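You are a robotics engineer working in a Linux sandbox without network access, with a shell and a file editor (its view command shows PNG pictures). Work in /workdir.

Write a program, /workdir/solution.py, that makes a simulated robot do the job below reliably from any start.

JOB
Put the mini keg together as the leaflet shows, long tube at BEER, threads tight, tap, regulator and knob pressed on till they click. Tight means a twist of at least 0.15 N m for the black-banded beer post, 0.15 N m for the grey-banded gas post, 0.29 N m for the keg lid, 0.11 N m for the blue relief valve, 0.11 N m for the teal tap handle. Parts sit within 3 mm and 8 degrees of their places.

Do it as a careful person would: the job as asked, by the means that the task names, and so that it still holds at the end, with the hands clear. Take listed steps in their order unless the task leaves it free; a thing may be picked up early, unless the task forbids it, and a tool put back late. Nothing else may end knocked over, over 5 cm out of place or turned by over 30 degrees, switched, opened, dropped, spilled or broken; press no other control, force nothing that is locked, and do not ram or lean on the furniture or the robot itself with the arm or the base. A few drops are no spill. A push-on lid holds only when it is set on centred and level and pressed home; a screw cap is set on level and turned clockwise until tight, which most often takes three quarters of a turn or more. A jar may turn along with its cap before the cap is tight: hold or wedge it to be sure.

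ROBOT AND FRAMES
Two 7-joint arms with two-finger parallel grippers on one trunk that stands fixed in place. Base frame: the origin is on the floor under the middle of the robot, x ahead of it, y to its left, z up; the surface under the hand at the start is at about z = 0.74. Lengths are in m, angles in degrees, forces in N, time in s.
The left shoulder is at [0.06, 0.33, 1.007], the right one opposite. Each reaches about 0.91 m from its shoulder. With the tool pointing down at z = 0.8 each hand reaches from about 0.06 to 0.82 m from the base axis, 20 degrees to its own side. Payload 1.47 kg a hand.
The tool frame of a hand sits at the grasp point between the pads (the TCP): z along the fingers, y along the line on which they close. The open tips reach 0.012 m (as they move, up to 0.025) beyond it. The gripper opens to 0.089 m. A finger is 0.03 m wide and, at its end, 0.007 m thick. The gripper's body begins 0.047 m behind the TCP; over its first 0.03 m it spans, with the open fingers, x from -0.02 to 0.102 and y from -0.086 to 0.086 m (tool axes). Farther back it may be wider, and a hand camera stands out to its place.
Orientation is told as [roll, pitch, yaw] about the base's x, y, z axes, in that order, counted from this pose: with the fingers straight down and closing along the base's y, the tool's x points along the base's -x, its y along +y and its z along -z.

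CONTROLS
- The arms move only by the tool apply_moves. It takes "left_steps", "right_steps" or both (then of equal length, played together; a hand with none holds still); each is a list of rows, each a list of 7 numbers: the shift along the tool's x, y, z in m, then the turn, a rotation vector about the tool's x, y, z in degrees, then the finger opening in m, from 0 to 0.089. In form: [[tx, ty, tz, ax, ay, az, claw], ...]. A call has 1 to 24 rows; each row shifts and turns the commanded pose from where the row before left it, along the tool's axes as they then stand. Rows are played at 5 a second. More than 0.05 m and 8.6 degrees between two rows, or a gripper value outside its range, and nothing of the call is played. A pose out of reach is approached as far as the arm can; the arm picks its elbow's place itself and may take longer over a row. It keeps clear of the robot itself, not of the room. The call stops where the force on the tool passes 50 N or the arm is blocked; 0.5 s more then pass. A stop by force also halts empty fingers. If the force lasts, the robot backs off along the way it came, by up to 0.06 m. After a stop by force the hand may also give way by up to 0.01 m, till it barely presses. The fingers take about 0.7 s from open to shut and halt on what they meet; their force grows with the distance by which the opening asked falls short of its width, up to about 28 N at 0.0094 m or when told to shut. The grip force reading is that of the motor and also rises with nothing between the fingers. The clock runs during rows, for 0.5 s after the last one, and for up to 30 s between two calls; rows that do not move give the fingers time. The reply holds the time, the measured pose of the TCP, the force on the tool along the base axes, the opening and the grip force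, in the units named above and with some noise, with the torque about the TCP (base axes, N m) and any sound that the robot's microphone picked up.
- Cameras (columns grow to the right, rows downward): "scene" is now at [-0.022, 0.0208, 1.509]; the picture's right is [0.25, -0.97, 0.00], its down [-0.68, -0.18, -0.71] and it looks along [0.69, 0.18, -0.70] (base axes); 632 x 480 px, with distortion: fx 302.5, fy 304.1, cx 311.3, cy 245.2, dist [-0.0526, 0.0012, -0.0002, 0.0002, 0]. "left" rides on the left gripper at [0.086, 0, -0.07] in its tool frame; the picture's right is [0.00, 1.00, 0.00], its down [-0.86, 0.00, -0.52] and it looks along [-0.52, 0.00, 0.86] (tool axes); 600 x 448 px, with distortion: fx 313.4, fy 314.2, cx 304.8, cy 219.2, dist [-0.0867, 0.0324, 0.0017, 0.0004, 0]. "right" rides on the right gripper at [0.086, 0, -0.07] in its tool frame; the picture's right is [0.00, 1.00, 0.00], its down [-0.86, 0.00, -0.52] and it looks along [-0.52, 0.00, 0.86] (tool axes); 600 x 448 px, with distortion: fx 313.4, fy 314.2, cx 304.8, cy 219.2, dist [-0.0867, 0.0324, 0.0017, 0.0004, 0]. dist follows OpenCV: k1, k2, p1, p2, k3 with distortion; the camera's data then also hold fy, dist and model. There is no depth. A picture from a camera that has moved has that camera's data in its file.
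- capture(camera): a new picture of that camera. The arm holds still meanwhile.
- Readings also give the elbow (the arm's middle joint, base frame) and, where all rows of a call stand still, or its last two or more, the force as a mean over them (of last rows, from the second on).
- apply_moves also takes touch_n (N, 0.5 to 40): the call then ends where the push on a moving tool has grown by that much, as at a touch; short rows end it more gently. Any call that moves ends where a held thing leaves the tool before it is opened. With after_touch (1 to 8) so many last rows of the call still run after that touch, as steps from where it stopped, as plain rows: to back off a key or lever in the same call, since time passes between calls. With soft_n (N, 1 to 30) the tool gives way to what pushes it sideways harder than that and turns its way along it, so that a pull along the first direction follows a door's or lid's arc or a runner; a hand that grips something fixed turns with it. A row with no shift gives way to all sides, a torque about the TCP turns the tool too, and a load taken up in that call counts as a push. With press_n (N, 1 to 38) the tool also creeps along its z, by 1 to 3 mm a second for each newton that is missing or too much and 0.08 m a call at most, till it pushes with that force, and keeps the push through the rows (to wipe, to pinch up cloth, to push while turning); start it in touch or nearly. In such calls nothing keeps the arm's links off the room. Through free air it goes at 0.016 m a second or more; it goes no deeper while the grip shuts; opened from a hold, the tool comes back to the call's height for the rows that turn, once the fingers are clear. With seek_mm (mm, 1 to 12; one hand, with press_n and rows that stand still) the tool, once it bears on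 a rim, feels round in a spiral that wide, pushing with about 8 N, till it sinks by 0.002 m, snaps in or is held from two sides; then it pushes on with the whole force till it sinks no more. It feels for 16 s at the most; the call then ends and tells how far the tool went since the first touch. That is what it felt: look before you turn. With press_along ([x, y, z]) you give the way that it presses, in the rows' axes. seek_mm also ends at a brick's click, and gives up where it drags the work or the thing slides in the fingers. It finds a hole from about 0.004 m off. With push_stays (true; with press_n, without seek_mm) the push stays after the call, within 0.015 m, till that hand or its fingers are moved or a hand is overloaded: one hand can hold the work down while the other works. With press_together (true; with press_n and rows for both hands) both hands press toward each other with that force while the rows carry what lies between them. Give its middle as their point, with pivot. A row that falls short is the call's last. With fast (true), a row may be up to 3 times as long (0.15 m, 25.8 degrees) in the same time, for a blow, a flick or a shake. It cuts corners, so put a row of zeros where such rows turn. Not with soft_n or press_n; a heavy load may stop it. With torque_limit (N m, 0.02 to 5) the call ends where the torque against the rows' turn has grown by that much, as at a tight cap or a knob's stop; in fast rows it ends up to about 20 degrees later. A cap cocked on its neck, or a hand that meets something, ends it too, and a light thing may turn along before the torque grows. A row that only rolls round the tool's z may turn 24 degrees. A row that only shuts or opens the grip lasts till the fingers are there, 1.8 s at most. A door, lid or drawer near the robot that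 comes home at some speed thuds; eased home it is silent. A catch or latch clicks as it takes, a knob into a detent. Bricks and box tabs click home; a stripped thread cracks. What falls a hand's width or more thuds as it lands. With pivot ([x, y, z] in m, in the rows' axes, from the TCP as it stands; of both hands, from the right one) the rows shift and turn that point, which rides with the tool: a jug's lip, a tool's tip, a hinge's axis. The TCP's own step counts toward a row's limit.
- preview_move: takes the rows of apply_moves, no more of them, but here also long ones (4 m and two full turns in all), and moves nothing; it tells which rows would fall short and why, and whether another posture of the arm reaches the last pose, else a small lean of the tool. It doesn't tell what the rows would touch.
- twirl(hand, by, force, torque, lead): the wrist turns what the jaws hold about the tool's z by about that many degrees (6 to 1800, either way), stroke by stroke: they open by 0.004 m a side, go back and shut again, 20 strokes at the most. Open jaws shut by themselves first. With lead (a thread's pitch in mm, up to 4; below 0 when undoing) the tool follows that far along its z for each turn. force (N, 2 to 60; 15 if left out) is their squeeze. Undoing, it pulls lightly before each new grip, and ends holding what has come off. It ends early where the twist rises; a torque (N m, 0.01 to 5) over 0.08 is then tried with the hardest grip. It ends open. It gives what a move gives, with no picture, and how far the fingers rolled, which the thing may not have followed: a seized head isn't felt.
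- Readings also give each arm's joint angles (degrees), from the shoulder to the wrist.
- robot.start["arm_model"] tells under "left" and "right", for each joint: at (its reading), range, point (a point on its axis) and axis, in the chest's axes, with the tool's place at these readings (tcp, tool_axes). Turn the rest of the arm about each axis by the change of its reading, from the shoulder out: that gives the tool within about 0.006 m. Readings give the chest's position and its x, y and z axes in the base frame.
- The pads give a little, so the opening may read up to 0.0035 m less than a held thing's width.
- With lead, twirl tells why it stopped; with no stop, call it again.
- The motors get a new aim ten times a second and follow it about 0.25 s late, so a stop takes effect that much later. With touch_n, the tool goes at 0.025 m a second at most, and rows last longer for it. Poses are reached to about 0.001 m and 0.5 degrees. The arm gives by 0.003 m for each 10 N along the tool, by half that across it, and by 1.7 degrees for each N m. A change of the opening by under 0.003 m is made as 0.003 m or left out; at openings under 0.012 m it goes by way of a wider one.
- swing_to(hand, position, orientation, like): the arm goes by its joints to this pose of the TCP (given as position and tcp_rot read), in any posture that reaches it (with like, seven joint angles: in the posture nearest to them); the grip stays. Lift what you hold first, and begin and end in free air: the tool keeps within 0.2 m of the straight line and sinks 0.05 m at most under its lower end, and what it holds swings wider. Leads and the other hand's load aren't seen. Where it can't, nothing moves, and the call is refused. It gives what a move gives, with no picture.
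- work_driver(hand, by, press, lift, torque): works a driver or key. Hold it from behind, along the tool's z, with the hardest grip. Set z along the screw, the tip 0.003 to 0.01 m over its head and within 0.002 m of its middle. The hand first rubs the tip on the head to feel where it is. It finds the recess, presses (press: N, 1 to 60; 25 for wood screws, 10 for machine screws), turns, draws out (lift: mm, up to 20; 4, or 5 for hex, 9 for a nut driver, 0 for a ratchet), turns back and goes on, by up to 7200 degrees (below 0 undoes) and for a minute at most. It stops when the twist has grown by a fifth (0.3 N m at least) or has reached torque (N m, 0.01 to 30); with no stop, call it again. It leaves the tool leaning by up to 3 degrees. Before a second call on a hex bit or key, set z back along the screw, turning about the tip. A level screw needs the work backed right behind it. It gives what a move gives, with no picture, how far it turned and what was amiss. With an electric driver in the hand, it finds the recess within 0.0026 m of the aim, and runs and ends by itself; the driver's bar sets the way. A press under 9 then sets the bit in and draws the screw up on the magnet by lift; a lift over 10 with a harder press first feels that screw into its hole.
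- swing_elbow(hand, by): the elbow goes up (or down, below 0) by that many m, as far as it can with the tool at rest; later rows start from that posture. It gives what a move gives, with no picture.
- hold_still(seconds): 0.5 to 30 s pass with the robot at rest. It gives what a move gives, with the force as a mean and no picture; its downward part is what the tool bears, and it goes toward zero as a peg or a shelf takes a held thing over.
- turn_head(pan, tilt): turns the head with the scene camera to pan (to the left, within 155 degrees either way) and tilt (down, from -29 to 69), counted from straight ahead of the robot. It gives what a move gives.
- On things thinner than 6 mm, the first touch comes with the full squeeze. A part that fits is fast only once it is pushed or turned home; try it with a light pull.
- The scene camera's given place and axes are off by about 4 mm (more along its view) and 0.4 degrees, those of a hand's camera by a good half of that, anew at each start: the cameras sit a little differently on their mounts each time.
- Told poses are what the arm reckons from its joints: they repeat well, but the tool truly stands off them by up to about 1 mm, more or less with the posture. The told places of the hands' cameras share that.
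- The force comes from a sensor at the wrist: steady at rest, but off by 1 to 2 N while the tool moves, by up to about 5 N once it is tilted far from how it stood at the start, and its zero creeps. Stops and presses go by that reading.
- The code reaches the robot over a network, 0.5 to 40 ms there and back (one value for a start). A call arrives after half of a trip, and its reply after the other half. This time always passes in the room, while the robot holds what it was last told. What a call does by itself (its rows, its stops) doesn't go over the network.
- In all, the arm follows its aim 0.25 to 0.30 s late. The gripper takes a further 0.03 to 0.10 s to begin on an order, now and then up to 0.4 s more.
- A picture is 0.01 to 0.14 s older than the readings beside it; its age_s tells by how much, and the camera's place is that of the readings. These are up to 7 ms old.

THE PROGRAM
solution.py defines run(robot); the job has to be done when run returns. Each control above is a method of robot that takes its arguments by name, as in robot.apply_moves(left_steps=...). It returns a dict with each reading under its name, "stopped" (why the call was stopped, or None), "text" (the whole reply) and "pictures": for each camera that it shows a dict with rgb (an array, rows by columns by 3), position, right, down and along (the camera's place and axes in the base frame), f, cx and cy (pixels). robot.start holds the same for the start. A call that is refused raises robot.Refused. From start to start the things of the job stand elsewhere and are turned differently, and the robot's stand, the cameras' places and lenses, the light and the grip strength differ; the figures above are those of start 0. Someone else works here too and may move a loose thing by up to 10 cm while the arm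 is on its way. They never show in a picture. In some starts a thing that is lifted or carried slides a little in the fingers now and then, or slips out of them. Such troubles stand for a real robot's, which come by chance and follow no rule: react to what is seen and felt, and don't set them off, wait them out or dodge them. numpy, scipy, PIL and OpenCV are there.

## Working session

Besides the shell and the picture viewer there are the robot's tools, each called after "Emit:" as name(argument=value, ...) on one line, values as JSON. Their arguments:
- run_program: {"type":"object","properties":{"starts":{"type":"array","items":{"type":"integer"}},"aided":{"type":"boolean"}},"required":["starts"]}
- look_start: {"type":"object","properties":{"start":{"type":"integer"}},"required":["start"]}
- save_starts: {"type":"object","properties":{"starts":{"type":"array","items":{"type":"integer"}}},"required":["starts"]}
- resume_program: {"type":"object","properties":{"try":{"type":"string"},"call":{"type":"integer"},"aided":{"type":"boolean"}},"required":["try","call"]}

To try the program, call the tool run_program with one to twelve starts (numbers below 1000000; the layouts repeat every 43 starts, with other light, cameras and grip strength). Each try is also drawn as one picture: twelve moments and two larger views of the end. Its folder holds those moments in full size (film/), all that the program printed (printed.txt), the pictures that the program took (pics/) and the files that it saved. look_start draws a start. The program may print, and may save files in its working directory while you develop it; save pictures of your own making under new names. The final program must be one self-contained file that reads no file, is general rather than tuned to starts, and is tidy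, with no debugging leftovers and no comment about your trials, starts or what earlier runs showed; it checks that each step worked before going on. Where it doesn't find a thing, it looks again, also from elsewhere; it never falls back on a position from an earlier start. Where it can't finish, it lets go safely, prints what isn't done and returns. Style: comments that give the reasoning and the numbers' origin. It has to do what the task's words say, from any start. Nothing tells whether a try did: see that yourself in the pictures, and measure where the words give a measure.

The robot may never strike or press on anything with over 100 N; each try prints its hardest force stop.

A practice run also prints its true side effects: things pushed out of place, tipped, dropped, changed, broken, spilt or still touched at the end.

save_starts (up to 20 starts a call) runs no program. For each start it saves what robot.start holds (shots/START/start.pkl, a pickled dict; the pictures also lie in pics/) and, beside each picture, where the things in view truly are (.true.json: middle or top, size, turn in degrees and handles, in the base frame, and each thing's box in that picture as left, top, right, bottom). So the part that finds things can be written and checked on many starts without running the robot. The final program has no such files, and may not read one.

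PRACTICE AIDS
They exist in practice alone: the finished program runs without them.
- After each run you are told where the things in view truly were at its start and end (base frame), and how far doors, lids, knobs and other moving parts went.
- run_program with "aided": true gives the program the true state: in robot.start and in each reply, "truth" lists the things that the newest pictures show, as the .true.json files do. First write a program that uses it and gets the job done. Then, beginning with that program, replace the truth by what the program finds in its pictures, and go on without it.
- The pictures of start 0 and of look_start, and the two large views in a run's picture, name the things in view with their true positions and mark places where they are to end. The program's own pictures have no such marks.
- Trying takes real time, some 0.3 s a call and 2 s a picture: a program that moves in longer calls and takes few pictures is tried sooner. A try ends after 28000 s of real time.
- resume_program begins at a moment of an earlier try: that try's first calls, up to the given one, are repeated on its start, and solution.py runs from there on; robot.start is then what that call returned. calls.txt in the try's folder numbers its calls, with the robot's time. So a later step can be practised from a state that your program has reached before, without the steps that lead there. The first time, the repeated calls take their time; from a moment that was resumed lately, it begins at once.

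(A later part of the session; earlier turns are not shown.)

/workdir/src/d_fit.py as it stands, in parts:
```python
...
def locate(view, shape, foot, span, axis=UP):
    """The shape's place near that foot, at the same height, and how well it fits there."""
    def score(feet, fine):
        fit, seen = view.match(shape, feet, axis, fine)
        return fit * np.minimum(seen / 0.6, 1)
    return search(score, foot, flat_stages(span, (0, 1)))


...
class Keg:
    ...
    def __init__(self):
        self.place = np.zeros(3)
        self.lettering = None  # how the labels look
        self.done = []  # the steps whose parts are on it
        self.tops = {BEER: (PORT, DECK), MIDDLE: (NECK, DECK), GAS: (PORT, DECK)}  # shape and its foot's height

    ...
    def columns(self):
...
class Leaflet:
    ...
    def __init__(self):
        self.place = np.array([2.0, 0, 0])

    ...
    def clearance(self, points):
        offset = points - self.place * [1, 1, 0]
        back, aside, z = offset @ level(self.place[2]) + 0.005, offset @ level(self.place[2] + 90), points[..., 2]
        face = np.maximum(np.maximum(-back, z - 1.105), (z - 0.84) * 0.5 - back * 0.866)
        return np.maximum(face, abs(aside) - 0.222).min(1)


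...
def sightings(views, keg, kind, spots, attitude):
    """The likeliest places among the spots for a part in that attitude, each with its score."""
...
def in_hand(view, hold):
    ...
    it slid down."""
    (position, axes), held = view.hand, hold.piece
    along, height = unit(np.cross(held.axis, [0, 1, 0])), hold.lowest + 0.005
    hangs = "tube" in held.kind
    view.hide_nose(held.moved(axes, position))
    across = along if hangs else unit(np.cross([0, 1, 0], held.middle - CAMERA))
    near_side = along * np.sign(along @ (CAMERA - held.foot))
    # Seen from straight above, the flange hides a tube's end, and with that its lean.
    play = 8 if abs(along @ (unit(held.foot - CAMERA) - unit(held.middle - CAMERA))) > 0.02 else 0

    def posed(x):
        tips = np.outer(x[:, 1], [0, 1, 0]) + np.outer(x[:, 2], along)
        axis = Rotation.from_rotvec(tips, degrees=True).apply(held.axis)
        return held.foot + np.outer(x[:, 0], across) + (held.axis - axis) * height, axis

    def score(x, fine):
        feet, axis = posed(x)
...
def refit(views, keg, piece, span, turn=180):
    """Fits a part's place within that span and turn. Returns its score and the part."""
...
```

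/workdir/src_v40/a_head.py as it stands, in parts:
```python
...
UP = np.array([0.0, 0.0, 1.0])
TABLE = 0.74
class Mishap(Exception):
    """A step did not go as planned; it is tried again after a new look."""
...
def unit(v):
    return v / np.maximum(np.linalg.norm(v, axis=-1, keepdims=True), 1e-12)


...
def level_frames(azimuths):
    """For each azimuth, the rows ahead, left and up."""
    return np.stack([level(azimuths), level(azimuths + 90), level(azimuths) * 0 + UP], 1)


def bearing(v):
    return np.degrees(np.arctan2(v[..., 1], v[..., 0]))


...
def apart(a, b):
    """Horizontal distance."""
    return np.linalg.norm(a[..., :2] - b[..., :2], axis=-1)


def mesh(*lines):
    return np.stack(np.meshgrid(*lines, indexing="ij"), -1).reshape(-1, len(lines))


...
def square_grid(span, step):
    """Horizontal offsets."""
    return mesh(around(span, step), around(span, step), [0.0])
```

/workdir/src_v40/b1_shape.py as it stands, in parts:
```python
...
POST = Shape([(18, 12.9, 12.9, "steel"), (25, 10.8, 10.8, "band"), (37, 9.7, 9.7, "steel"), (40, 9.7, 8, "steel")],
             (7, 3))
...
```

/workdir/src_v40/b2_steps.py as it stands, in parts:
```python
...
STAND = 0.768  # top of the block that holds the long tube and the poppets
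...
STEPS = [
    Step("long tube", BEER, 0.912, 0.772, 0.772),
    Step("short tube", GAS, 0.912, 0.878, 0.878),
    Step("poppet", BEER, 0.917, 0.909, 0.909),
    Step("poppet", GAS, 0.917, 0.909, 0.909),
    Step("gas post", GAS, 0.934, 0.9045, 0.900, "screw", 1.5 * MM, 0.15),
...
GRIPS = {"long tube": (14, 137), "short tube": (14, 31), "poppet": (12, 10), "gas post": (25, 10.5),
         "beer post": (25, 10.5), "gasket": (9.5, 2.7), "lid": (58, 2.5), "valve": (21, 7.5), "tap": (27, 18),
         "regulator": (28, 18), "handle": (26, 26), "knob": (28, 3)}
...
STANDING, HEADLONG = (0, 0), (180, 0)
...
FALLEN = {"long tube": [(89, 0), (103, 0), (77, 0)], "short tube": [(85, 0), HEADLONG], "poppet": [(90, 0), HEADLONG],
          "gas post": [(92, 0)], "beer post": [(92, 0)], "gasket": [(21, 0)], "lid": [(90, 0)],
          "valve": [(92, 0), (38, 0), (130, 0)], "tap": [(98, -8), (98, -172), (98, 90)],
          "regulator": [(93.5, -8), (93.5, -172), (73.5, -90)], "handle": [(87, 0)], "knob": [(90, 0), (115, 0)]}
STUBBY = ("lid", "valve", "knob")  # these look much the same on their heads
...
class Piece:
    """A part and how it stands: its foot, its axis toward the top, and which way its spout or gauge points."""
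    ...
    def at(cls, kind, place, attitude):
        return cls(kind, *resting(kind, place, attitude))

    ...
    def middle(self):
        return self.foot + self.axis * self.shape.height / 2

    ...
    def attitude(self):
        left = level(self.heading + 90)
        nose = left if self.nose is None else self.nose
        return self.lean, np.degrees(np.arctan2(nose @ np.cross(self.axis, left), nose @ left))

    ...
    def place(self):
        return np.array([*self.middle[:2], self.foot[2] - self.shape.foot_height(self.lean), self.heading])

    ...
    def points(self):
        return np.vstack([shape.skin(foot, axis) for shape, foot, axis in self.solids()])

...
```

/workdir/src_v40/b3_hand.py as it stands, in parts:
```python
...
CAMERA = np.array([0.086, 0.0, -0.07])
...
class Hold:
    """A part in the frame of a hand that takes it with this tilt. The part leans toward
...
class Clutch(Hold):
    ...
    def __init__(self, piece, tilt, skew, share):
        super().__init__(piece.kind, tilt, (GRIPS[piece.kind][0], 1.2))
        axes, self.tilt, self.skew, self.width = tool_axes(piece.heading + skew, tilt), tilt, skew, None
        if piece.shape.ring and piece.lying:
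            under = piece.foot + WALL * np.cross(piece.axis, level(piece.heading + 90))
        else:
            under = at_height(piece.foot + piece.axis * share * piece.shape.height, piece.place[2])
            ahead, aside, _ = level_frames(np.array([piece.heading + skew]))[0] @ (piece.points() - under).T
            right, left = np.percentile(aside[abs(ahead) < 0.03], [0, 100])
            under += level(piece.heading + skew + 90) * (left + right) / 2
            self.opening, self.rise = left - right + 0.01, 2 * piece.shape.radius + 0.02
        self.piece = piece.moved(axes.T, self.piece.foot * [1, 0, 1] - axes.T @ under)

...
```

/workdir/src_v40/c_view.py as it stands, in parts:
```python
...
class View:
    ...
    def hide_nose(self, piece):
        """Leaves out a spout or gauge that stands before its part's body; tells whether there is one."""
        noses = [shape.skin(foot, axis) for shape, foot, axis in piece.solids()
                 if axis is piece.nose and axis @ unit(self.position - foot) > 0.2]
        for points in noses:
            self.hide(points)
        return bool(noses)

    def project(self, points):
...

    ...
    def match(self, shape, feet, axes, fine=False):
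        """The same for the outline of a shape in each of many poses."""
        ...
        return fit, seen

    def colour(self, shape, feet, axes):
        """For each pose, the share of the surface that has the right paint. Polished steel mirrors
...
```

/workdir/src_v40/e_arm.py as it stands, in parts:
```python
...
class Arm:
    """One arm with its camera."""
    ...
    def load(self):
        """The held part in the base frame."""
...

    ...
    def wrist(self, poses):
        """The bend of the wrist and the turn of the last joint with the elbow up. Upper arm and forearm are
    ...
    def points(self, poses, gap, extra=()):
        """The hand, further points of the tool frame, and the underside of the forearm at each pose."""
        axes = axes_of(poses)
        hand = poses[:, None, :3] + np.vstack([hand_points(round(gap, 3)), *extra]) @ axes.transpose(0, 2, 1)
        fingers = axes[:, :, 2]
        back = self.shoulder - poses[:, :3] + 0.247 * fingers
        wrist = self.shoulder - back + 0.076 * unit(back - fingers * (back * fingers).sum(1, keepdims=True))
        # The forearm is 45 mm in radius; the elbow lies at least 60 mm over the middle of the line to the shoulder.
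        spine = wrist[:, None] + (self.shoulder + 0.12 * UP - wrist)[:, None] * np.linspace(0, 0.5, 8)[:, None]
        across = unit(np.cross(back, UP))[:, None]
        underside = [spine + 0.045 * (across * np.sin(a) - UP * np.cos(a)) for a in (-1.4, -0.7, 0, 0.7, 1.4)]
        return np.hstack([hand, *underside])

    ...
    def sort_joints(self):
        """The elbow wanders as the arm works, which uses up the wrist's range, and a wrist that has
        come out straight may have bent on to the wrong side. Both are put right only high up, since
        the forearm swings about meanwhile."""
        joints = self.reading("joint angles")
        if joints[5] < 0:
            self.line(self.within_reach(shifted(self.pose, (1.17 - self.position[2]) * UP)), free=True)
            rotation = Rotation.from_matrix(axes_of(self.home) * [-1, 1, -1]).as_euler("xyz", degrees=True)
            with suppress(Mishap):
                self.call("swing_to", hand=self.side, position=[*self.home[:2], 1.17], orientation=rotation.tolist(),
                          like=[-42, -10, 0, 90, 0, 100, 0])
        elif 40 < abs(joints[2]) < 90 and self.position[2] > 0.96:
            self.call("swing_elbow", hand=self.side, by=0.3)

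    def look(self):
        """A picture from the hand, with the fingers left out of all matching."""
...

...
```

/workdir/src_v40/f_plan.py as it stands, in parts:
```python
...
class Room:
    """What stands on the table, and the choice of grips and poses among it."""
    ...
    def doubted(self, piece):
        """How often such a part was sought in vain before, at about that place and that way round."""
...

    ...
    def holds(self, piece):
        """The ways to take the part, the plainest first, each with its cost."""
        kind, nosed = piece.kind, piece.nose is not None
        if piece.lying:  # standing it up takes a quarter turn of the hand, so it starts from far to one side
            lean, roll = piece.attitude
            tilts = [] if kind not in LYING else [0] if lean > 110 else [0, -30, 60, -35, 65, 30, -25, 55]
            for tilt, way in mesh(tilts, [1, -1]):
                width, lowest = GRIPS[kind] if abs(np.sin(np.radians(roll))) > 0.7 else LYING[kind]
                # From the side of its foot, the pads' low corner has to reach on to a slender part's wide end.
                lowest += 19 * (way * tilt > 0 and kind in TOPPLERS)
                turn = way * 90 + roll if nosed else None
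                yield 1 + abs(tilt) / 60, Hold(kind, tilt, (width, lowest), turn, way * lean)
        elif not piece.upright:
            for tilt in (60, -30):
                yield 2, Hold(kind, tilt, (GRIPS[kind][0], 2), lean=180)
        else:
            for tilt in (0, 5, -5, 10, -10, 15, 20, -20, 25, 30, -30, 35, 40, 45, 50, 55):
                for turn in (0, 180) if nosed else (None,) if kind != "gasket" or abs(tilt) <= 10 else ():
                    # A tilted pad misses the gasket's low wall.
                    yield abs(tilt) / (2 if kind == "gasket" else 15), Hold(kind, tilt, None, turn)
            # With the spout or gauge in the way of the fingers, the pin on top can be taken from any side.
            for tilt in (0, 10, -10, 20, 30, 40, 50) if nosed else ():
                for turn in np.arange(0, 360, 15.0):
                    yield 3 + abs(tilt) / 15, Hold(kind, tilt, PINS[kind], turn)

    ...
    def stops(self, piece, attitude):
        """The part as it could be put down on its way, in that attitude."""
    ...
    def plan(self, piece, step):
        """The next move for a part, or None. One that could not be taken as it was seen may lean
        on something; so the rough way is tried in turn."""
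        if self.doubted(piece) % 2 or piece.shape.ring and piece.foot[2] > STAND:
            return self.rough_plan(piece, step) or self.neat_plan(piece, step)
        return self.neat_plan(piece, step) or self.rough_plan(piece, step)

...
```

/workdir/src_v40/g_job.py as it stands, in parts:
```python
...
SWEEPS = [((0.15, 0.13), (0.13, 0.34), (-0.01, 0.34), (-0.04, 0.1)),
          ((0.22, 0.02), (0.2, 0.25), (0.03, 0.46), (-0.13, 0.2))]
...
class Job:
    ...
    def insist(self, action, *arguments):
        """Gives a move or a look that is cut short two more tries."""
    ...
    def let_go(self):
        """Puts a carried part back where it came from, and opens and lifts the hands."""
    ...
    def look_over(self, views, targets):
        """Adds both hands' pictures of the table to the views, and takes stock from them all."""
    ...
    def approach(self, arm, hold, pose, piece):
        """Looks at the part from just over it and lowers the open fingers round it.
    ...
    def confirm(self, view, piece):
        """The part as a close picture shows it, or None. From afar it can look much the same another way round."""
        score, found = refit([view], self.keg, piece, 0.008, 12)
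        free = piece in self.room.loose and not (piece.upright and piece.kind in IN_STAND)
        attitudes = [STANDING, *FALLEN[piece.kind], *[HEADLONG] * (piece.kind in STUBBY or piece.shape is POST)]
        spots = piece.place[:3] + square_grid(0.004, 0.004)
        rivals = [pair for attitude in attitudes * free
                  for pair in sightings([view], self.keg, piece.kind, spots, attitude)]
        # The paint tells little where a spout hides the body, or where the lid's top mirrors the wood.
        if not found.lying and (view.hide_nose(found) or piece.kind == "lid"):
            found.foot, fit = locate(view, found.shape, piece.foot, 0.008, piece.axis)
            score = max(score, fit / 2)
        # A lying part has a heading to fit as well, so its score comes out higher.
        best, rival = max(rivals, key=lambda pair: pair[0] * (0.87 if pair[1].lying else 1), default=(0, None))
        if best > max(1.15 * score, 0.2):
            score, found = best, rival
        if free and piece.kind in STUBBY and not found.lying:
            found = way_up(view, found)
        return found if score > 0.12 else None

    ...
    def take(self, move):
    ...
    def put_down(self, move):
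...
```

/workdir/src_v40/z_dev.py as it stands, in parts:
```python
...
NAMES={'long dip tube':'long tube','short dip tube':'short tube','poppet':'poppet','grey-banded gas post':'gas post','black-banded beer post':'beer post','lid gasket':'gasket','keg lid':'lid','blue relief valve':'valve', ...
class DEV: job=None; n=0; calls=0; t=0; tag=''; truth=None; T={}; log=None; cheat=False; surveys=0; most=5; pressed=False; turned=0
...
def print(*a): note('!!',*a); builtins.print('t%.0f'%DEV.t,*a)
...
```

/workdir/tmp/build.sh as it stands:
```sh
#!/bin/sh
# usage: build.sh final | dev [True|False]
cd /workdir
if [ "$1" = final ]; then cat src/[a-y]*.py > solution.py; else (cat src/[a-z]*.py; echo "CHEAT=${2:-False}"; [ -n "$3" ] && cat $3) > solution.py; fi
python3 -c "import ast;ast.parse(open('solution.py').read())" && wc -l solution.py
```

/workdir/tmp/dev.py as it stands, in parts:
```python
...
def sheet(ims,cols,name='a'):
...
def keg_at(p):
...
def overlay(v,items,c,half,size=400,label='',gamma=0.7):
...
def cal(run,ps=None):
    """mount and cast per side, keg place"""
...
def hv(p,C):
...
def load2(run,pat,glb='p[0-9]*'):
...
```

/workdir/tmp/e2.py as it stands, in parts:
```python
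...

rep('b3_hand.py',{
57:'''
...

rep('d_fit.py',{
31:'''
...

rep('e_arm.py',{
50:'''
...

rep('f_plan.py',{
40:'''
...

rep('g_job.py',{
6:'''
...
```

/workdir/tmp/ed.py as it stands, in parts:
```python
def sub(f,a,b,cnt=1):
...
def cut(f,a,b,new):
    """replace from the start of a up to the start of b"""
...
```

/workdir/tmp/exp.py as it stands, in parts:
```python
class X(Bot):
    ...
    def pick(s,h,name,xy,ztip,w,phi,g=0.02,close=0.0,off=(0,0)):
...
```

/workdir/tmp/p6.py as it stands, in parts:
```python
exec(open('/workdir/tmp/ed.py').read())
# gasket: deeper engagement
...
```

```bash
cd /workdir && cat > tmp/e1.py <<'EOF'
exec(open('/workdir/tmp/ed.py').read())
sub('d_fit.py','unit(held.middle - CAMERA))) > 0.02 else 0','unit(held.middle - CAMERA))) > 0.03 else 0')
sub('e_arm.py','        if joints[5] < 0:','        if joints[5] < 0 or abs(joints[2]) > 85:')
sub('e_arm.py','elif 40 < abs(joints[2]) < 90 and','elif abs(joints[2]) > 40 and')
sub('b3_hand.py','''        super().__init__(piece.kind, tilt, (GRIPS[piece.kind][0], 1.2))
''','''        # Open to a flat gasket's whole width, the tips are 4 mm higher than they are at its wall's.
        super().__init__(piece.kind, tilt, (GRIPS[piece.kind][0], -0.5 if piece.shape.ring and piece.upright else 1.2))
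''')
EOF
python3 tmp/e1.py; awk '/DROP knob/{f=1} f' runs/041_start97/log.txt | grep -v -E "fly|sweep|pic .* view_keg|  keg|swing_elbow" | cut -c1-230 | head -75
```

```text
!! DROP knob [ 0.47 -0.25  1.06]
!! knob: dropped
#794 t1364.4 l let_go n1  0.4730 -0.2524 1.0618 h-82.2 t20.1 F-0.1,-0.2,-0.2  g44.0/0 q3=24 q7=-26 
#795 t1365.3 l rise n2  0.4731 -0.2524 1.0971 h-82.3 t20.1 F0.2,-0.3,-0.3  g44.0/0 q3=23 q7=-26 
      CHECK knob None 0
!! LYING knob [0.515, -0.228, 0.747] 180 MISSED
stock [('knob', [0.513, -0.231, 0.74], 0)] keg [0.6499 0.1011 0.1024] leaflet [0.8583 0.1089 8.    ]
== plan knob left cost 4.0 tilt 20 width 28 pick [  0.5131  -0.2294   0.7714 277.5     20.    ] place [  0.6485   0.1694   1.0114 345.      20.    ]
#818   pic 205 approach knob
      confirm err [-0.   0.8 15. ] nose None moved 3.0
== plan knob left cost 7.9 tilt -120 width 28 pick [  0.5134  -0.2153   0.7674 277.5     60.    ] place [  0.4943   0.235    0.775   45.     -30.    ]
#820   pic 206 approach knob
      confirm lying [-0.   1.2  0.5] heading -180 lean 180 149.0 180
#821 t1404.1 l descend n9 touch_=5.0 0.5142 -0.2145 0.7673 h-82.4 t59.8 F0.7,-0.4,-0.3  g41.6/0 q3=57 q7=-62 
#822 t1405.6 l grasp n1  0.5142 -0.2146 0.7674 h-82.3 t59.9 F0.6,-0.3,-0.1  g28.0/28 q3=57 q7=-62 
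#823 t1406.6 l rise n2  0.5131 -0.2149 0.8012 h-82.4 t59.8 F0.8,-0.4,-0.5  g28.0/28 q3=58 q7=-60 
#824 t1409.8 l sort_joints n13  0.5129 -0.2138 1.1696 h-82.3 t59.8 F0.5,-0.3,-0.7  g28.0/28 q3=76 q7=-39 
#825 t1412.8 l swing_to n0 positi=[0.34 0.58 1.17],orient=[   0.    0. -150.],like=[-42. -10.   0.  90.   0. 100.   0.] 0.3401 0.5799 1.1703 h29.9 t0.0 F0.0,-0.5,-0.1  g28.0/28 q3=-5 q7=-10 
#827 t1419.9 l lower n7 touch_=6.0 0.4958 0.2346 0.7823 h45.0 t-30.2 F0.3,-0.6,0.2  g28.0/28 q3=17 q7=38 
#828 t1422.2 l lower n10 touch_=2.5 0.4957 0.2348 0.7691 h45.2 t-30.2 F0.5,-0.4,0.3  g28.0/28 q3=17 q7=37 row 9: 
#829 t1423.2 l release n1  0.4957 0.2349 0.7691 h45.2 t-30.2 F0.6,-0.4,0.2  g38.0/0 q3=17 q7=37 
#830 t1424.2 l rise n2  0.4951 0.2345 0.8038 h45.2 t-30.2 F0.4,-0.7,0.0  g38.0/0 q3=17 q7=38 
== plan knob left cost 8.2 tilt 60 width 28 pick [   0.468     0.2069    0.7713 -134.8     -30.    ] place [  0.4803  -0.1618   0.7669 270.      60.    ]
#832   pic 207 approach knob
!! knob: it is no longer where it was
#833 t1431.2 l let_go n1  0.4676 0.2069 0.8060 h-134.9 t-30.1 F-0.4,-0.3,0.0  g54.0/0 q3=34 q7=-57 
#834 t1432.4 l rise n3  0.4679 0.2062 0.8457 h-134.9 t-30.1 F-0.2,-0.4,0.0  g54.0/0 q3=35 q7=-68 
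      CHECK knob None 0
!! LYING knob [0.473, 0.21, 0.747] 180 MISSED
stock [('knob', [0.469, 0.209, 0.74], 0)] keg [0.6497 0.1012 0.2224] leaflet [0.8583 0.1089 8.    ]
== plan knob left cost 2.2 tilt 0 width 28 pick [0.4687 0.2093 0.7678 7.5    0.    ] place [  0.6494   0.1692   1.0078 345.       0.    ]
#857   pic 217 approach knob
      confirm err [-0.2  0.7 15. ] nose None moved 4.0
== plan knob left cost 7.9 tilt 150 width 28 pick [  0.4728   0.2023   0.771  270.     -30.    ] place [  0.4803  -0.1556   0.7714 -90.      60.    ]
#859   pic 218 approach knob
!! knob: it is no longer where it was
#860 t1470.7 l let_go n1  0.4729 0.2021 0.8060 h-89.9 t-29.9 F-0.4,-0.6,0.1  g53.6/0 q3=25 q7=-34 
#861 t1471.8 l rise n3  0.4728 0.2024 0.8457 h-90.0 t-29.8 F-0.2,-0.6,-0.1  g53.6/0 q3=26 q7=-38 
      CHECK knob None 0
!! LYING knob [0.473, 0.21, 0.747] 180 MISSED
stock [('knob', [0.469, 0.208, 0.74], 0)] keg [0.6499 0.1013 0.1024] leaflet [0.8583 0.1089 8.    ]
== plan knob left cost 2.2 tilt 0 width 28 pick [0.4686 0.2079 0.7678 7.5    0.    ] place [  0.6498   0.1693   1.0078 345.       0.    ]
#883   pic 228 approach knob
      confirm err [-0.1  0.3 15. ] nose None moved 5.0
== plan knob left cost 29.3 tilt 0 width 0 pick [ 0.4729  0.2103  0.766  90.      0.    ] place [  0.4803  -0.0991   0.766  270.       0.    ]
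#885   pic 229 approach knob
      confirm lying [-0.5  0.6  0.5] heading -180 lean 180 -78.0 180
#886 t1509.6 l descend n11 touch_=5.0 0.4729 0.2103 0.7653 h90.0 t-0.1 F-0.1,-0.4,-0.2  g38.4/0 q3=23 q7=116 
#887 t1510.5 l grasp n1  0.4729 0.2103 0.7653 h90.0 t-0.1 F-0.1,-0.4,-0.1  g27.6/28 q3=23 q7=116 
#888 t1511.5 l rise n2  0.4723 0.2108 0.7999 h90.0 t-0.1 F-0.1,-0.6,-0.4  g27.6/28 q3=26 q7=112 
#891 t1521.8 l lower n7 touch_=6.0 0.4804 -0.0988 0.7712 h-90.0 t-0.1 F0.2,0.0,-0.2  g27.6/28 q3=40 q7=-23 
#892 t1523.5 l lower n10 touch_=2.5 0.4806 -0.0995 0.7653 h-90.0 t-0.1 F0.1,-0.5,0.2  g27.6/28 q3=39 q7=-23 row 6: 
#893 t1524.4 l release n1  0.4806 -0.0995 0.7653 h-90.0 t-0.1 F0.0,-0.2,0.1  g33.6/0 q3=39 q7=-23 
#894 t1525.6 l rise n3  0.4798 -0.0985 0.8130 h-89.9 t-0.1 F0.0,-0.3,-0.3  g33.6/0 q3=42 q7=-24 
!! LYING knob [0.481, -0.1, 0.747] 180 MISSED
stock [('knob', [0.479, -0.099, 0.74], 0)] keg [0.6499 0.1013 0.1024] leaflet [0.8583 0.1089 8.    ]
== plan knob left cost 2.0 tilt 0 width 28 pick [  0.4793  -0.0994   0.7678 345.       0.    ] place [  0.6498   0.1693   1.0078 345.       0.    ]
#915   pic 238 approach knob
      confirm err [ 0.3  0.9 15. ] nose None moved 2.0
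== plan knob left cost 7.9 tilt 150 width 28 pick [  0.489   -0.0959   0.771   22.5    -30.    ] place [  0.4803  -0.1556   0.7714 -90.      60.    ]
#917   pic 239 approach knob
      confirm lying [0.3 1.  0.5] heading -180 lean 180 102.0 180
#918 t1562.2 l descend n9 touch_=5.0 0.4917 -0.0973 0.7783 h22.4 t-29.3 F0.2,-0.4,0.1  g42.4/0 q3=41 q7=65  the left forearm leant on something, up to 19 N
#919 t1563.8 l grasp n1  0.4917 -0.0982 0.7788 h22.3 t-29.6 F0.3,-0.3,0.0  g0.0/21 q3=41 q7=65 row 1: the held thing left the tool the left forearm leant on something, up to 18 N
!! knob: the fingers shut to 0 mm
#920 t1564.8 l let_go n1  0.4917 -0.0981 0.7788 h22.3 t-29.5 F0.3,-0.4,0.3  g12.0/0 q3=41 q7=65 
#921 t1565.9 l rise n3  0.4919 -0.0985 0.8186 h22.3 t-29.8 F0.3,-0.2,-0.1  g12.0/0 q3=41 q7=66 
      CHECK knob None 0
!! LYING knob [0.473, -0.106, 0.747] 180 MISSED
stock [('knob', [0.472, -0.107, 0.74], 0)] keg [0.6499 0.1011 0.3424] leaflet [0.8583 0.1089 8.    ]
== plan knob left cost 2.1 tilt 0 width 28 pick [  0.472   -0.1067   0.7678 345.       0.    ] place [  0.6495   0.1691   1.0078 345.       0.    ]
#945   pic 249 approach knob
      confirm err [ 0.2  0.  15. ] nose None moved 1.0
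== plan knob left cost 29.4 tilt 0 width 0 pick [  0.4732  -0.106    0.766  -90.       0.    ] place [ 0.4803  0.2209  0.766  90.      0.    ]
#947   pic 250 approach knob
```

```bash
cd /workdir && cat > tmp/t99.py <<'EOF'
exec(open('/workdir/tmp/dev.py').read())
import types
run='041_start97'; C=cal(run,list(load2(run,'','p0[01]*')))
p=next(load2(run,'','p239')); k=keg_at(p)
arm=Arm(types.SimpleNamespace(start=p['read']),'left')
for z in (0.806,0.7783,0.771):
    pose=np.array([0.4917,-0.0973,z,22.4,-29.3]); P=arm.points(pose[None],0.042)
    d=clearance(P[0][:,None],list(k.columns())); i=d.argmin(); print(z,d.min(),i,len(d),P[0][i])
print(p['read']['left_joint angles'],p['read']['left_elbow'],k.place)
ims=[]
for no in ('207','218','239','206'):
    p=next(load2(run,'','p'+no)); v=hv(p,C); q=Piece(*[l for l in p['loose'] if l[0]=='knob'][0])
    s,f=refit([v],keg_at(p),q,0.008,12); print(no,s,v.match(f.shape,f.foot[None],f.axis),v.colour(f.shape,f.foot[None],f.axis),unit(v.position-q.middle)[2])
    t=[t for t in p['truth'] if 'knob' in t['name']][0]; h=Piece('knob',np.array(t['centre'])+0.0075*UP,-UP); print('   true',refit([v],keg_at(p),h,0.003,12)[0])
    ims.append(overlay(v,[(f.shape,f.foot,f.axis)],v.project(q.middle),90,350,no))
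sheet(ims,4)
EOF
python3 tmp/t99.py; cat src/c_view.py | sed -n 1,149p | grep -n "def \|class " 
```

```text
0.806 0.031658382469547476 686 746 [ 0.6341 -0.0062  1.0452]
0.7783 0.02961202691293487 686 746 [ 0.6341 -0.0062  1.0175]
0.771 0.028940946358872722 465 746 [ 0.5783 -0.0075  0.9133]
[9.8, 57.8, 41.9, 72.2, -8.5, 73.9, 66.1] [0.3191, 0.2501, 1.1301] [0.6499 0.1013 0.1024]
207 0.013967608823906734 (array([0.1548]), array([1.])) [0.1173] 0.47588516126513647
   true 0.0529597105789315
218 0.028824363116793254 (array([0.6276]), array([1.])) [0.0597] 0.5446374543046271
   true 0.030780222414619418
239 0.4528063762942666 (array([0.6554]), array([1.])) [0.8982] 0.5459675123801573
   true 0.4615843681249251
206 0.637489824254669 (array([0.8503]), array([1.])) [0.9746] 0.9855685768420603
   true 0.6446373875163842
8:class View:
11:    def __init__(self, picture, mount=np.zeros(6), hand=None, cast=np.zeros(2)):
33:    def remount(self, mount):
39:    def edge_map(self, blur):
51:    def detail(self):
56:    def paints(self):
59:        def surroundings(image, scale):
63:        def ramp(value, low, high):
83:    def hide(self, points):
87:    def hide_nose(self, piece):
95:    def project(self, points):
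102:    def sample(image, pixels):
105:    def frames(self, shape, feet, axes, fine):
121:    def follows(self, points, tangents, fine, hidden_too=False):
131:    def match(self, shape, feet, axes, fine=False):
138:    def colour(self, shape, feet, axes):
```

View /workdir/tmp/a.png

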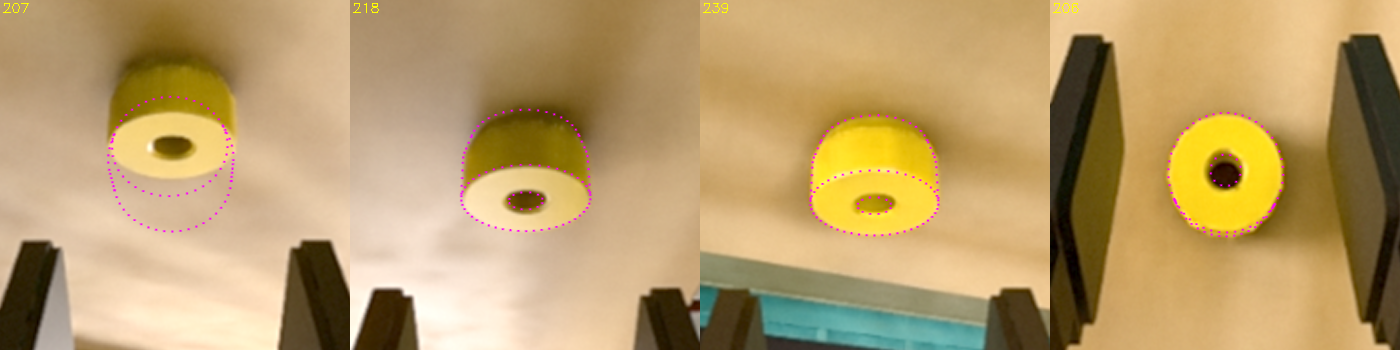

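```bash
cd /workdir && cat > tmp/e1.py <<'EOF'
exec(open('/workdir/tmp/ed.py').read())
cut('g_job.py','''        attitudes = [STANDING, *FALLEN[piece.kind], *[HEADLONG]''','''        # A lying part has a heading''','''        steep = unit(view.position - piece.middle)[2] > 0.6
        attitudes = [STANDING, *FALLEN[piece.kind], *[HEADLONG] * (piece.kind in STUBBY or piece.shape is POST)]
        if not steep and not piece.lying:  # from the side, a part looks much the same either way up
            attitudes = [attitude for attitude in attitudes if attitude[0] % 180]
        spots = piece.place[:3] + square_grid(0.004, 0.004)
        rivals = [pair for attitude in attitudes * free
                  for pair in sightings([view], self.keg, piece.kind, spots, attitude)]
        # The paint tells little where a spout hides the body, or where a flat top mirrors the wood or the light.
        if not found.lying and (view.hide_nose(found) or piece.kind == "lid" or not steep):
            found.foot, fit = locate(view, found.shape, piece.foot, 0.008, piece.axis)
            score = max(score, fit / (2 if steep else 3))
''')
sub('g_job.py','if free and piece.kind in STUBBY and not found.lying:','if free and steep and piece.kind in STUBBY and not found.lying:')
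sub('f_plan.py','''            for tilt in (0, 5, -5, 10, -10, 15, 20, -20, 25, 30, -30, 35, 40, 45, 50, 55):
''','''            # Tilted back, the camera does not see which way up a stubby part stands.
            for tilt in (0, 5, -5, 10, -10, 15, 20, 25, 30, 35, 40, 45, 50, 55, *[-20, -30] * (kind not in STUBBY)):
''')
sub('f_plan.py','''        if self.doubted(piece) % 2 or piece.shape.ring and piece.foot[2] > STAND:''','''        if self.doubted(piece) % 2 and piece.lean < 170 or piece.shape.ring and piece.foot[2] > STAND:''')
sub('e_arm.py','''        return np.hstack([hand, *underside])''','''        motor = mesh([-0.035, 0, 0.035], [0.03, 0.06, 0.09], [-0.04])  # the wrist's, to the left of the forearm
        return np.hstack([hand, *underside, wrist[:, None] + motor @ level_frames(bearing(-back))])''')
EOF
python3 tmp/e1.py; cat tmp/t66.py; python3 - <<'EOF'
exec(open('/workdir/tmp/dev.py').read())
print(Piece('knob',np.zeros(3),-UP).lean,Piece.at('knob',np.zeros(4),HEADLONG).lean,Piece.at('knob',np.array([0,0,0,130.]),HEADLONG).lean)
EOF
awk '/DROP valve/{f=1} f' runs/041_start100/log.txt | grep -v -E "fly|sweep|pic .* view_keg|  keg|swing_elbow|let_go" | cut -c1-200 | grep -n -B14 -A2 "slipped out" | head -50
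```

```text
__name__='x'; exec(open('/workdir/tmp/t36.py').read())
import copy
def case(seed):
    g=np.random.default_rng(seed); st=int(g.integers(32)); i=int(g.integers(13))
    f='/workdir/tmp/room%d.pkl'%st
    import os
    if not os.path.exists(f):
        try: room,_=scene(st)
        except Exception: return None
        pickle.dump((room.keg.place,room.leaflet.place,[(p.kind,p.foot,p.axis,p.nose) for p in room.loose],room.stand,{k:v for k,v in room.arms[0].robot.start.items() if k!='pictures'}),open(f,'wb'))
    kp,lp,loose,stand,start=pickle.load(open(f,'rb'))
    r=R(); r.start=start; room=Room([Arm(r,'right'),Arm(r,'left')]); room.keg.place=kp; room.fence(); room.leaflet.place=lp; room.stand=stand; room.loose=[Piece(*q) for q in loose]
    for step in STEPS[:i]:
        c=[p for p in room.loose if p.kind==step.kind]
        if c: room.loose.remove(c[0])
        room.keg.add(step)
    step=STEPS[i]; c=[p for p in room.loose if p.kind==step.kind]
    if not c: return None
    room.loose.remove(c[0]); o=at_height(c[0].foot,TABLE)
    for _ in range(200):
        p=o+(room.keg_home-o)*g.uniform(0,0.7)*(g.random()<0.6)+level(g.uniform(0,360))*0.1*np.sqrt(g.random())
        lean=FALLEN[step.kind][g.choice(len(FALLEN[step.kind]))] if FALLEN[step.kind] and (step.kind!='lid' or g.random()<0.3) else STANDING
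        if step.kind in STUBBY and g.random()<0.4: lean=HEADLONG
        q=Piece.at(step.kind,np.append(p,g.uniform(0,360)),lean)
        if room.clearance(q.points()[None])[0]>0.001 and p[0]>room.keg_home[0]-0.22: break
    room.loose.append(q); return st,step,room,q
def solve(room,step,q):
    out=[]
    for _ in range(8):
        m=room.plan(q,step)
        if not m:
            s=room.room_for(q)
            if s: room.keg.place=room.keg.place+s[0]; out.append('slide'); continue
            m=room.clearing(q)
            if not m: return False,out
            out.append('clear')
        out.append(show(m))
        if m.goal.foot[2]>TABLE+0.031: return True,out
        room.loose.remove(m.piece); n=Piece.at(m.goal.kind,m.goal.place+[0,0,0,np.random.uniform(-45,45)*(m.hold.width is None)],m.goal.attitude); room.loose.append(n)
        if m.piece is q: q=n
    return False,out
for seed in (range(int(sys.argv[1]),int(sys.argv[2])) if sys.argv[1]!='l' else map(int,sys.argv[2:])):
    c=case(seed)
    if not c: continue
    st,step,room,q=c; t0=time.time(); d=q.middle-room.keg_home
    ok,out=solve(room,step,q)
    print('OK  ' if ok else 'FAIL',seed,'st',st,step.kind,'keg',room.keg_home[:2],'at',d[:2].round(3),'r %.3f'%np.hypot(*d[:2]),'h %.0f lean %.0f'%(q.heading,q.lean),' '.join(out),'%.0fs'%(time.time()-t0),flush=True)
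180.0 180.0 180.0
24-      confirm lying [0.5 0.8 0.5] heading -180 lean 180 81.0 180
25-#637 t1134.3 l descend n10 touch_=5.0 0.3816 -0.0437 0.7713 h-135.1 t-30.0 F-0.2,0.7,-0.3  g34.8/0 q3=-4 q7=-48 
26-#638 t1135.5 l grasp n1  0.3816 -0.0438 0.7714 h-135.1 t-30.0 F-0.2,0.6,0.0  g20.8/28 q3=-4 q7=-48 
27-#639 t1136.6 l rise n2  0.3811 -0.0433 0.8062 h-135.1 t-30.0 F0.2,0.2,-0.4  g20.8/28 q3=-3 q7=-51 
28-#641 t1144.0 l lower n7 touch_=6.0 0.3941 0.1750 0.7786 h-134.8 t57.9 F0.8,0.6,-0.2  g20.8/28 q3=-29 q7=-167 
29-#642 t1146.4 l lower n10 touch_=2.5 0.3937 0.1741 0.7663 h-134.8 t57.9 F0.8,0.4,0.4  g20.8/28 q3=-28 q7=-168 row 9: 
30-#643 t1147.3 l release n1  0.3936 0.1741 0.7663 h-134.8 t57.9 F0.8,0.7,0.1  g30.4/0 q3=-28 q7=-168 
31-#644 t1148.3 l rise n2  0.3936 0.1742 0.8014 h-134.7 t57.9 F0.9,0.3,-0.1  g30.4/0 q3=-29 q7=-164 
32-== plan valve left cost 8.5 tilt 62 width 21 pick [   0.3675    0.1477    0.7709 -134.8     -30.    ] place [  0.4506   0.238    0.7665 240.      62.    ]
33-#646   pic 181 approach valve
34-      confirm lying [-0.7  1.6  0.8] heading -128 lean 92 136.0 90
35-#647 t1154.8 l descend n10 touch_=5.0 0.3707 0.1507 0.7710 h-128.2 t-29.9 F0.1,0.5,-0.2  g34.4/0 q3=-9 q7=-42 
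36-#648 t1156.0 l grasp n1  0.3707 0.1507 0.7710 h-128.2 t-29.9 F0.3,0.4,0.4  g21.2/28 q3=-9 q7=-42 
37-#649 t1156.9 l rise n2  0.3703 0.1509 0.8060 h-128.2 t-29.9 F0.0,0.7,-0.3  g21.2/28 q3=-8 q7=-48 
38:!! valve: the valve slipped out
39-#652 t1161.8 l rise n3  0.4410 0.2275 0.8457 h-120.7 t50.7 F0.6,1.0,0.3  g12.0/0 q3=-25 q7=-154 
40-      CHECK valve None 0
--
48-      confirm lying [ 0.2 -0.8  0.5] heading -180 lean 180 46.0 180
49-#679 t1206.3 l descend n9 touch_=5.0 0.3818 0.1623 0.7679 h74.9 t59.9 F0.0,0.2,-0.3  g34.8/0 q3=126 q7=131 
50-#680 t1207.2 l grasp n1  0.3817 0.1623 0.7679 h74.9 t59.9 F0.0,0.5,-0.2  g20.8/28 q3=126 q7=131 
51-#681 t1208.2 l rise n2  0.3821 0.1625 0.8026 h74.9 t59.9 F-0.4,0.4,-0.6  g20.8/27 q3=122 q7=130 
52-#683 t1214.0 l lower n7 touch_=6.0 0.4721 0.3115 0.7821 h45.0 t-28.1 F0.9,0.9,-0.3  g20.8/28 q3=56 q7=52 
53-#684 t1216.3 l lower n10 touch_=2.5 0.4719 0.3116 0.7693 h45.0 t-28.1 F0.6,1.1,0.0  g20.8/28 q3=55 q7=52 row 9: 
54-#685 t1217.2 l release n1  0.4719 0.3116 0.7693 h45.0 t-28.1 F0.2,1.6,-0.1  g30.4/0 q3=55 q7=52 
55-#686 t1218.2 l rise n2  0.4718 0.3110 0.8045 h45.1 t-28.0 F0.6,0.9,-0.3  g30.4/0 q3=58 q7=51 
56-== plan valve left cost 8.3 tilt 57 width 21 pick [   0.4473    0.2871    0.7708 -135.0004  -35.    ] place [  0.4482   0.2392   0.7677 247.5     57.    ]
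57-#688   pic 193 approach valve
58-      confirm lying [ 1.   1.2 -0.2] heading -134 lean 92 -45.0 90
59-#689 t1225.8 l descend n10 touch_=5.0 0.4470 0.2912 0.7702 h-134.2 t-34.8 F0.2,0.6,-0.3  g34.4/0 q3=80 q7=-43 
60-#690 t1226.7 l grasp n1  0.4470 0.2913 0.7701 h-134.2 t-34.8 F0.1,0.6,-0.2  g20.8/28 q3=80 q7=-43 
61-#691 t1227.7 l rise n2  0.4467 0.2914 0.8058 h-134.2 t-34.8 F0.4,1.1,-0.6  g20.8/28 q3=92 q7=-48 
62:!! valve: the valve slipped out
63-#694 t1232.8 l rise n3  0.4484 0.2387 0.8458 h-112.6 t56.7 F0.5,1.0,-0.4  g12.0/0 q3=82 q7=-90 
64-      CHECK valve None 0
```

```bash
cd /workdir && grep -E "^#(650|651|692|693) " runs/041_start100/log.txt | cut -c1-220; cat > tmp/x3.py <<'EOF'

# ---- flip bench
DEV.rng=np.random.default_rng()
def true_tilt(job,arm,kind):
    arm.look(); t=[t for t in DEV.truth or [] if NAMES.get(t['name'])==kind]
    return (t[0]['tilt'],np.array(t[0]['centre'])) if t else (None,None)
_holds=Room.holds
def holds(room,piece):
    if not piece.lying and not piece.upright and DEV.variant:
        for tilt in (65,-35): yield 2,Hold(piece.kind,tilt,(GRIPS[piece.kind][0],2),lean=180)
    else: yield from _holds(room,piece)
Room.holds=holds
def flip(job,kind,attitude):
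    room=job.room
    for _ in range(4):
        piece=[p for p in room.loose if p.kind==kind][0]; l0=piece.lean
        grips=room.grips(piece)
        moves=list(filter(None,(room.move(piece,grips,stop) for stop in room.stops(piece,attitude))))
        if not moves: raise Mishap('no move %.0f>%.0f'%(l0,attitude[0]))
        move=min(moves,key=lambda m:m.cost)
        if job.approach(move.arm,move.hold,move.pick,move.piece):
            job.take(move); job.put_down(move); z=move.arm.load.foot[2] if move.arm.held else 0
            tilt,c=true_tilt(job,move.arm,kind); stop=room.loose[0]
            print('FLIP',kind,'%.0f>%.0f'%(l0,attitude[0]),'t%.0f>%.0f'%(move.pick[4],move.place[4]),'got',tilt,None if c is None else '%.0fmm'%(1000*apart(c,stop.middle)))
            if stop.lying: room.loose[0]=Piece.at(kind,np.array([*stop.middle[:2],TABLE,stop.heading]),FALLEN[kind][0])
            return
        if abs(piece.lean-l0)>20: return
def bench(job):
    job.insist(job.first_look); t0=time.time(); DEV.most=99
    job.steps=[s for s in STEPS]
    while time.time()-t0<LIMIT:
        for kind in KINDS:
            up=True
            for _ in range(8):
                if time.time()-t0>LIMIT: break
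                DEV.variant=DEV.rng.integers(2)
                try:
                    ps=[p for p in job.room.loose if p.kind==kind]
                    if not ps: print('LOST',kind); break
                    p=ps[0]
                    if p.upright:
                        if not up: break
                        flip(job,kind,(90,0))
                    elif p.lying and abs(p.lean-90)<10: flip(job,kind,HEADLONG if up else STANDING)
                    elif p.lying: flip(job,kind,STANDING if p.lean<90 else (90,0))
                    else:
                        up=False; flip(job,kind,(83,0) if DEV.variant else p.laid)
                except Mishap as m:
                    print('MISHAP',kind,m); job.let_go()
                    views=[]; job.look_over(views,SWEEPS[0])
    raise RuntimeError('dev stop')
Job.run=bench
KINDS=('knob','valve'); LIMIT=780
EOF
sh tmp/build.sh dev False tmp/x3.py
```

```text
#650 t1159.7 l fly n16  0.4413 0.2273 0.8059 h-120.7 t50.8 F0.8,0.9,0.2  g0.0/23 q3=-25 q7=-158 row 11: the held thing left the tool
#651 t1160.7 l let_go n1  0.4412 0.2273 0.8059 h-120.7 t50.8 F0.7,0.4,0.0  g12.0/0 q3=-25 q7=-158 
#692 t1230.7 l fly n16  0.4484 0.2386 0.8052 h-112.6 t56.8 F0.8,0.6,-0.5  g0.0/23 q3=78 q7=-92 row 14: the held thing left the tool
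#693 t1231.6 l let_go n1  0.4484 0.2386 0.8051 h-112.6 t56.8 F0.8,0.4,-0.4  g12.0/0 q3=78 q7=-92 
2442 solution.py
```

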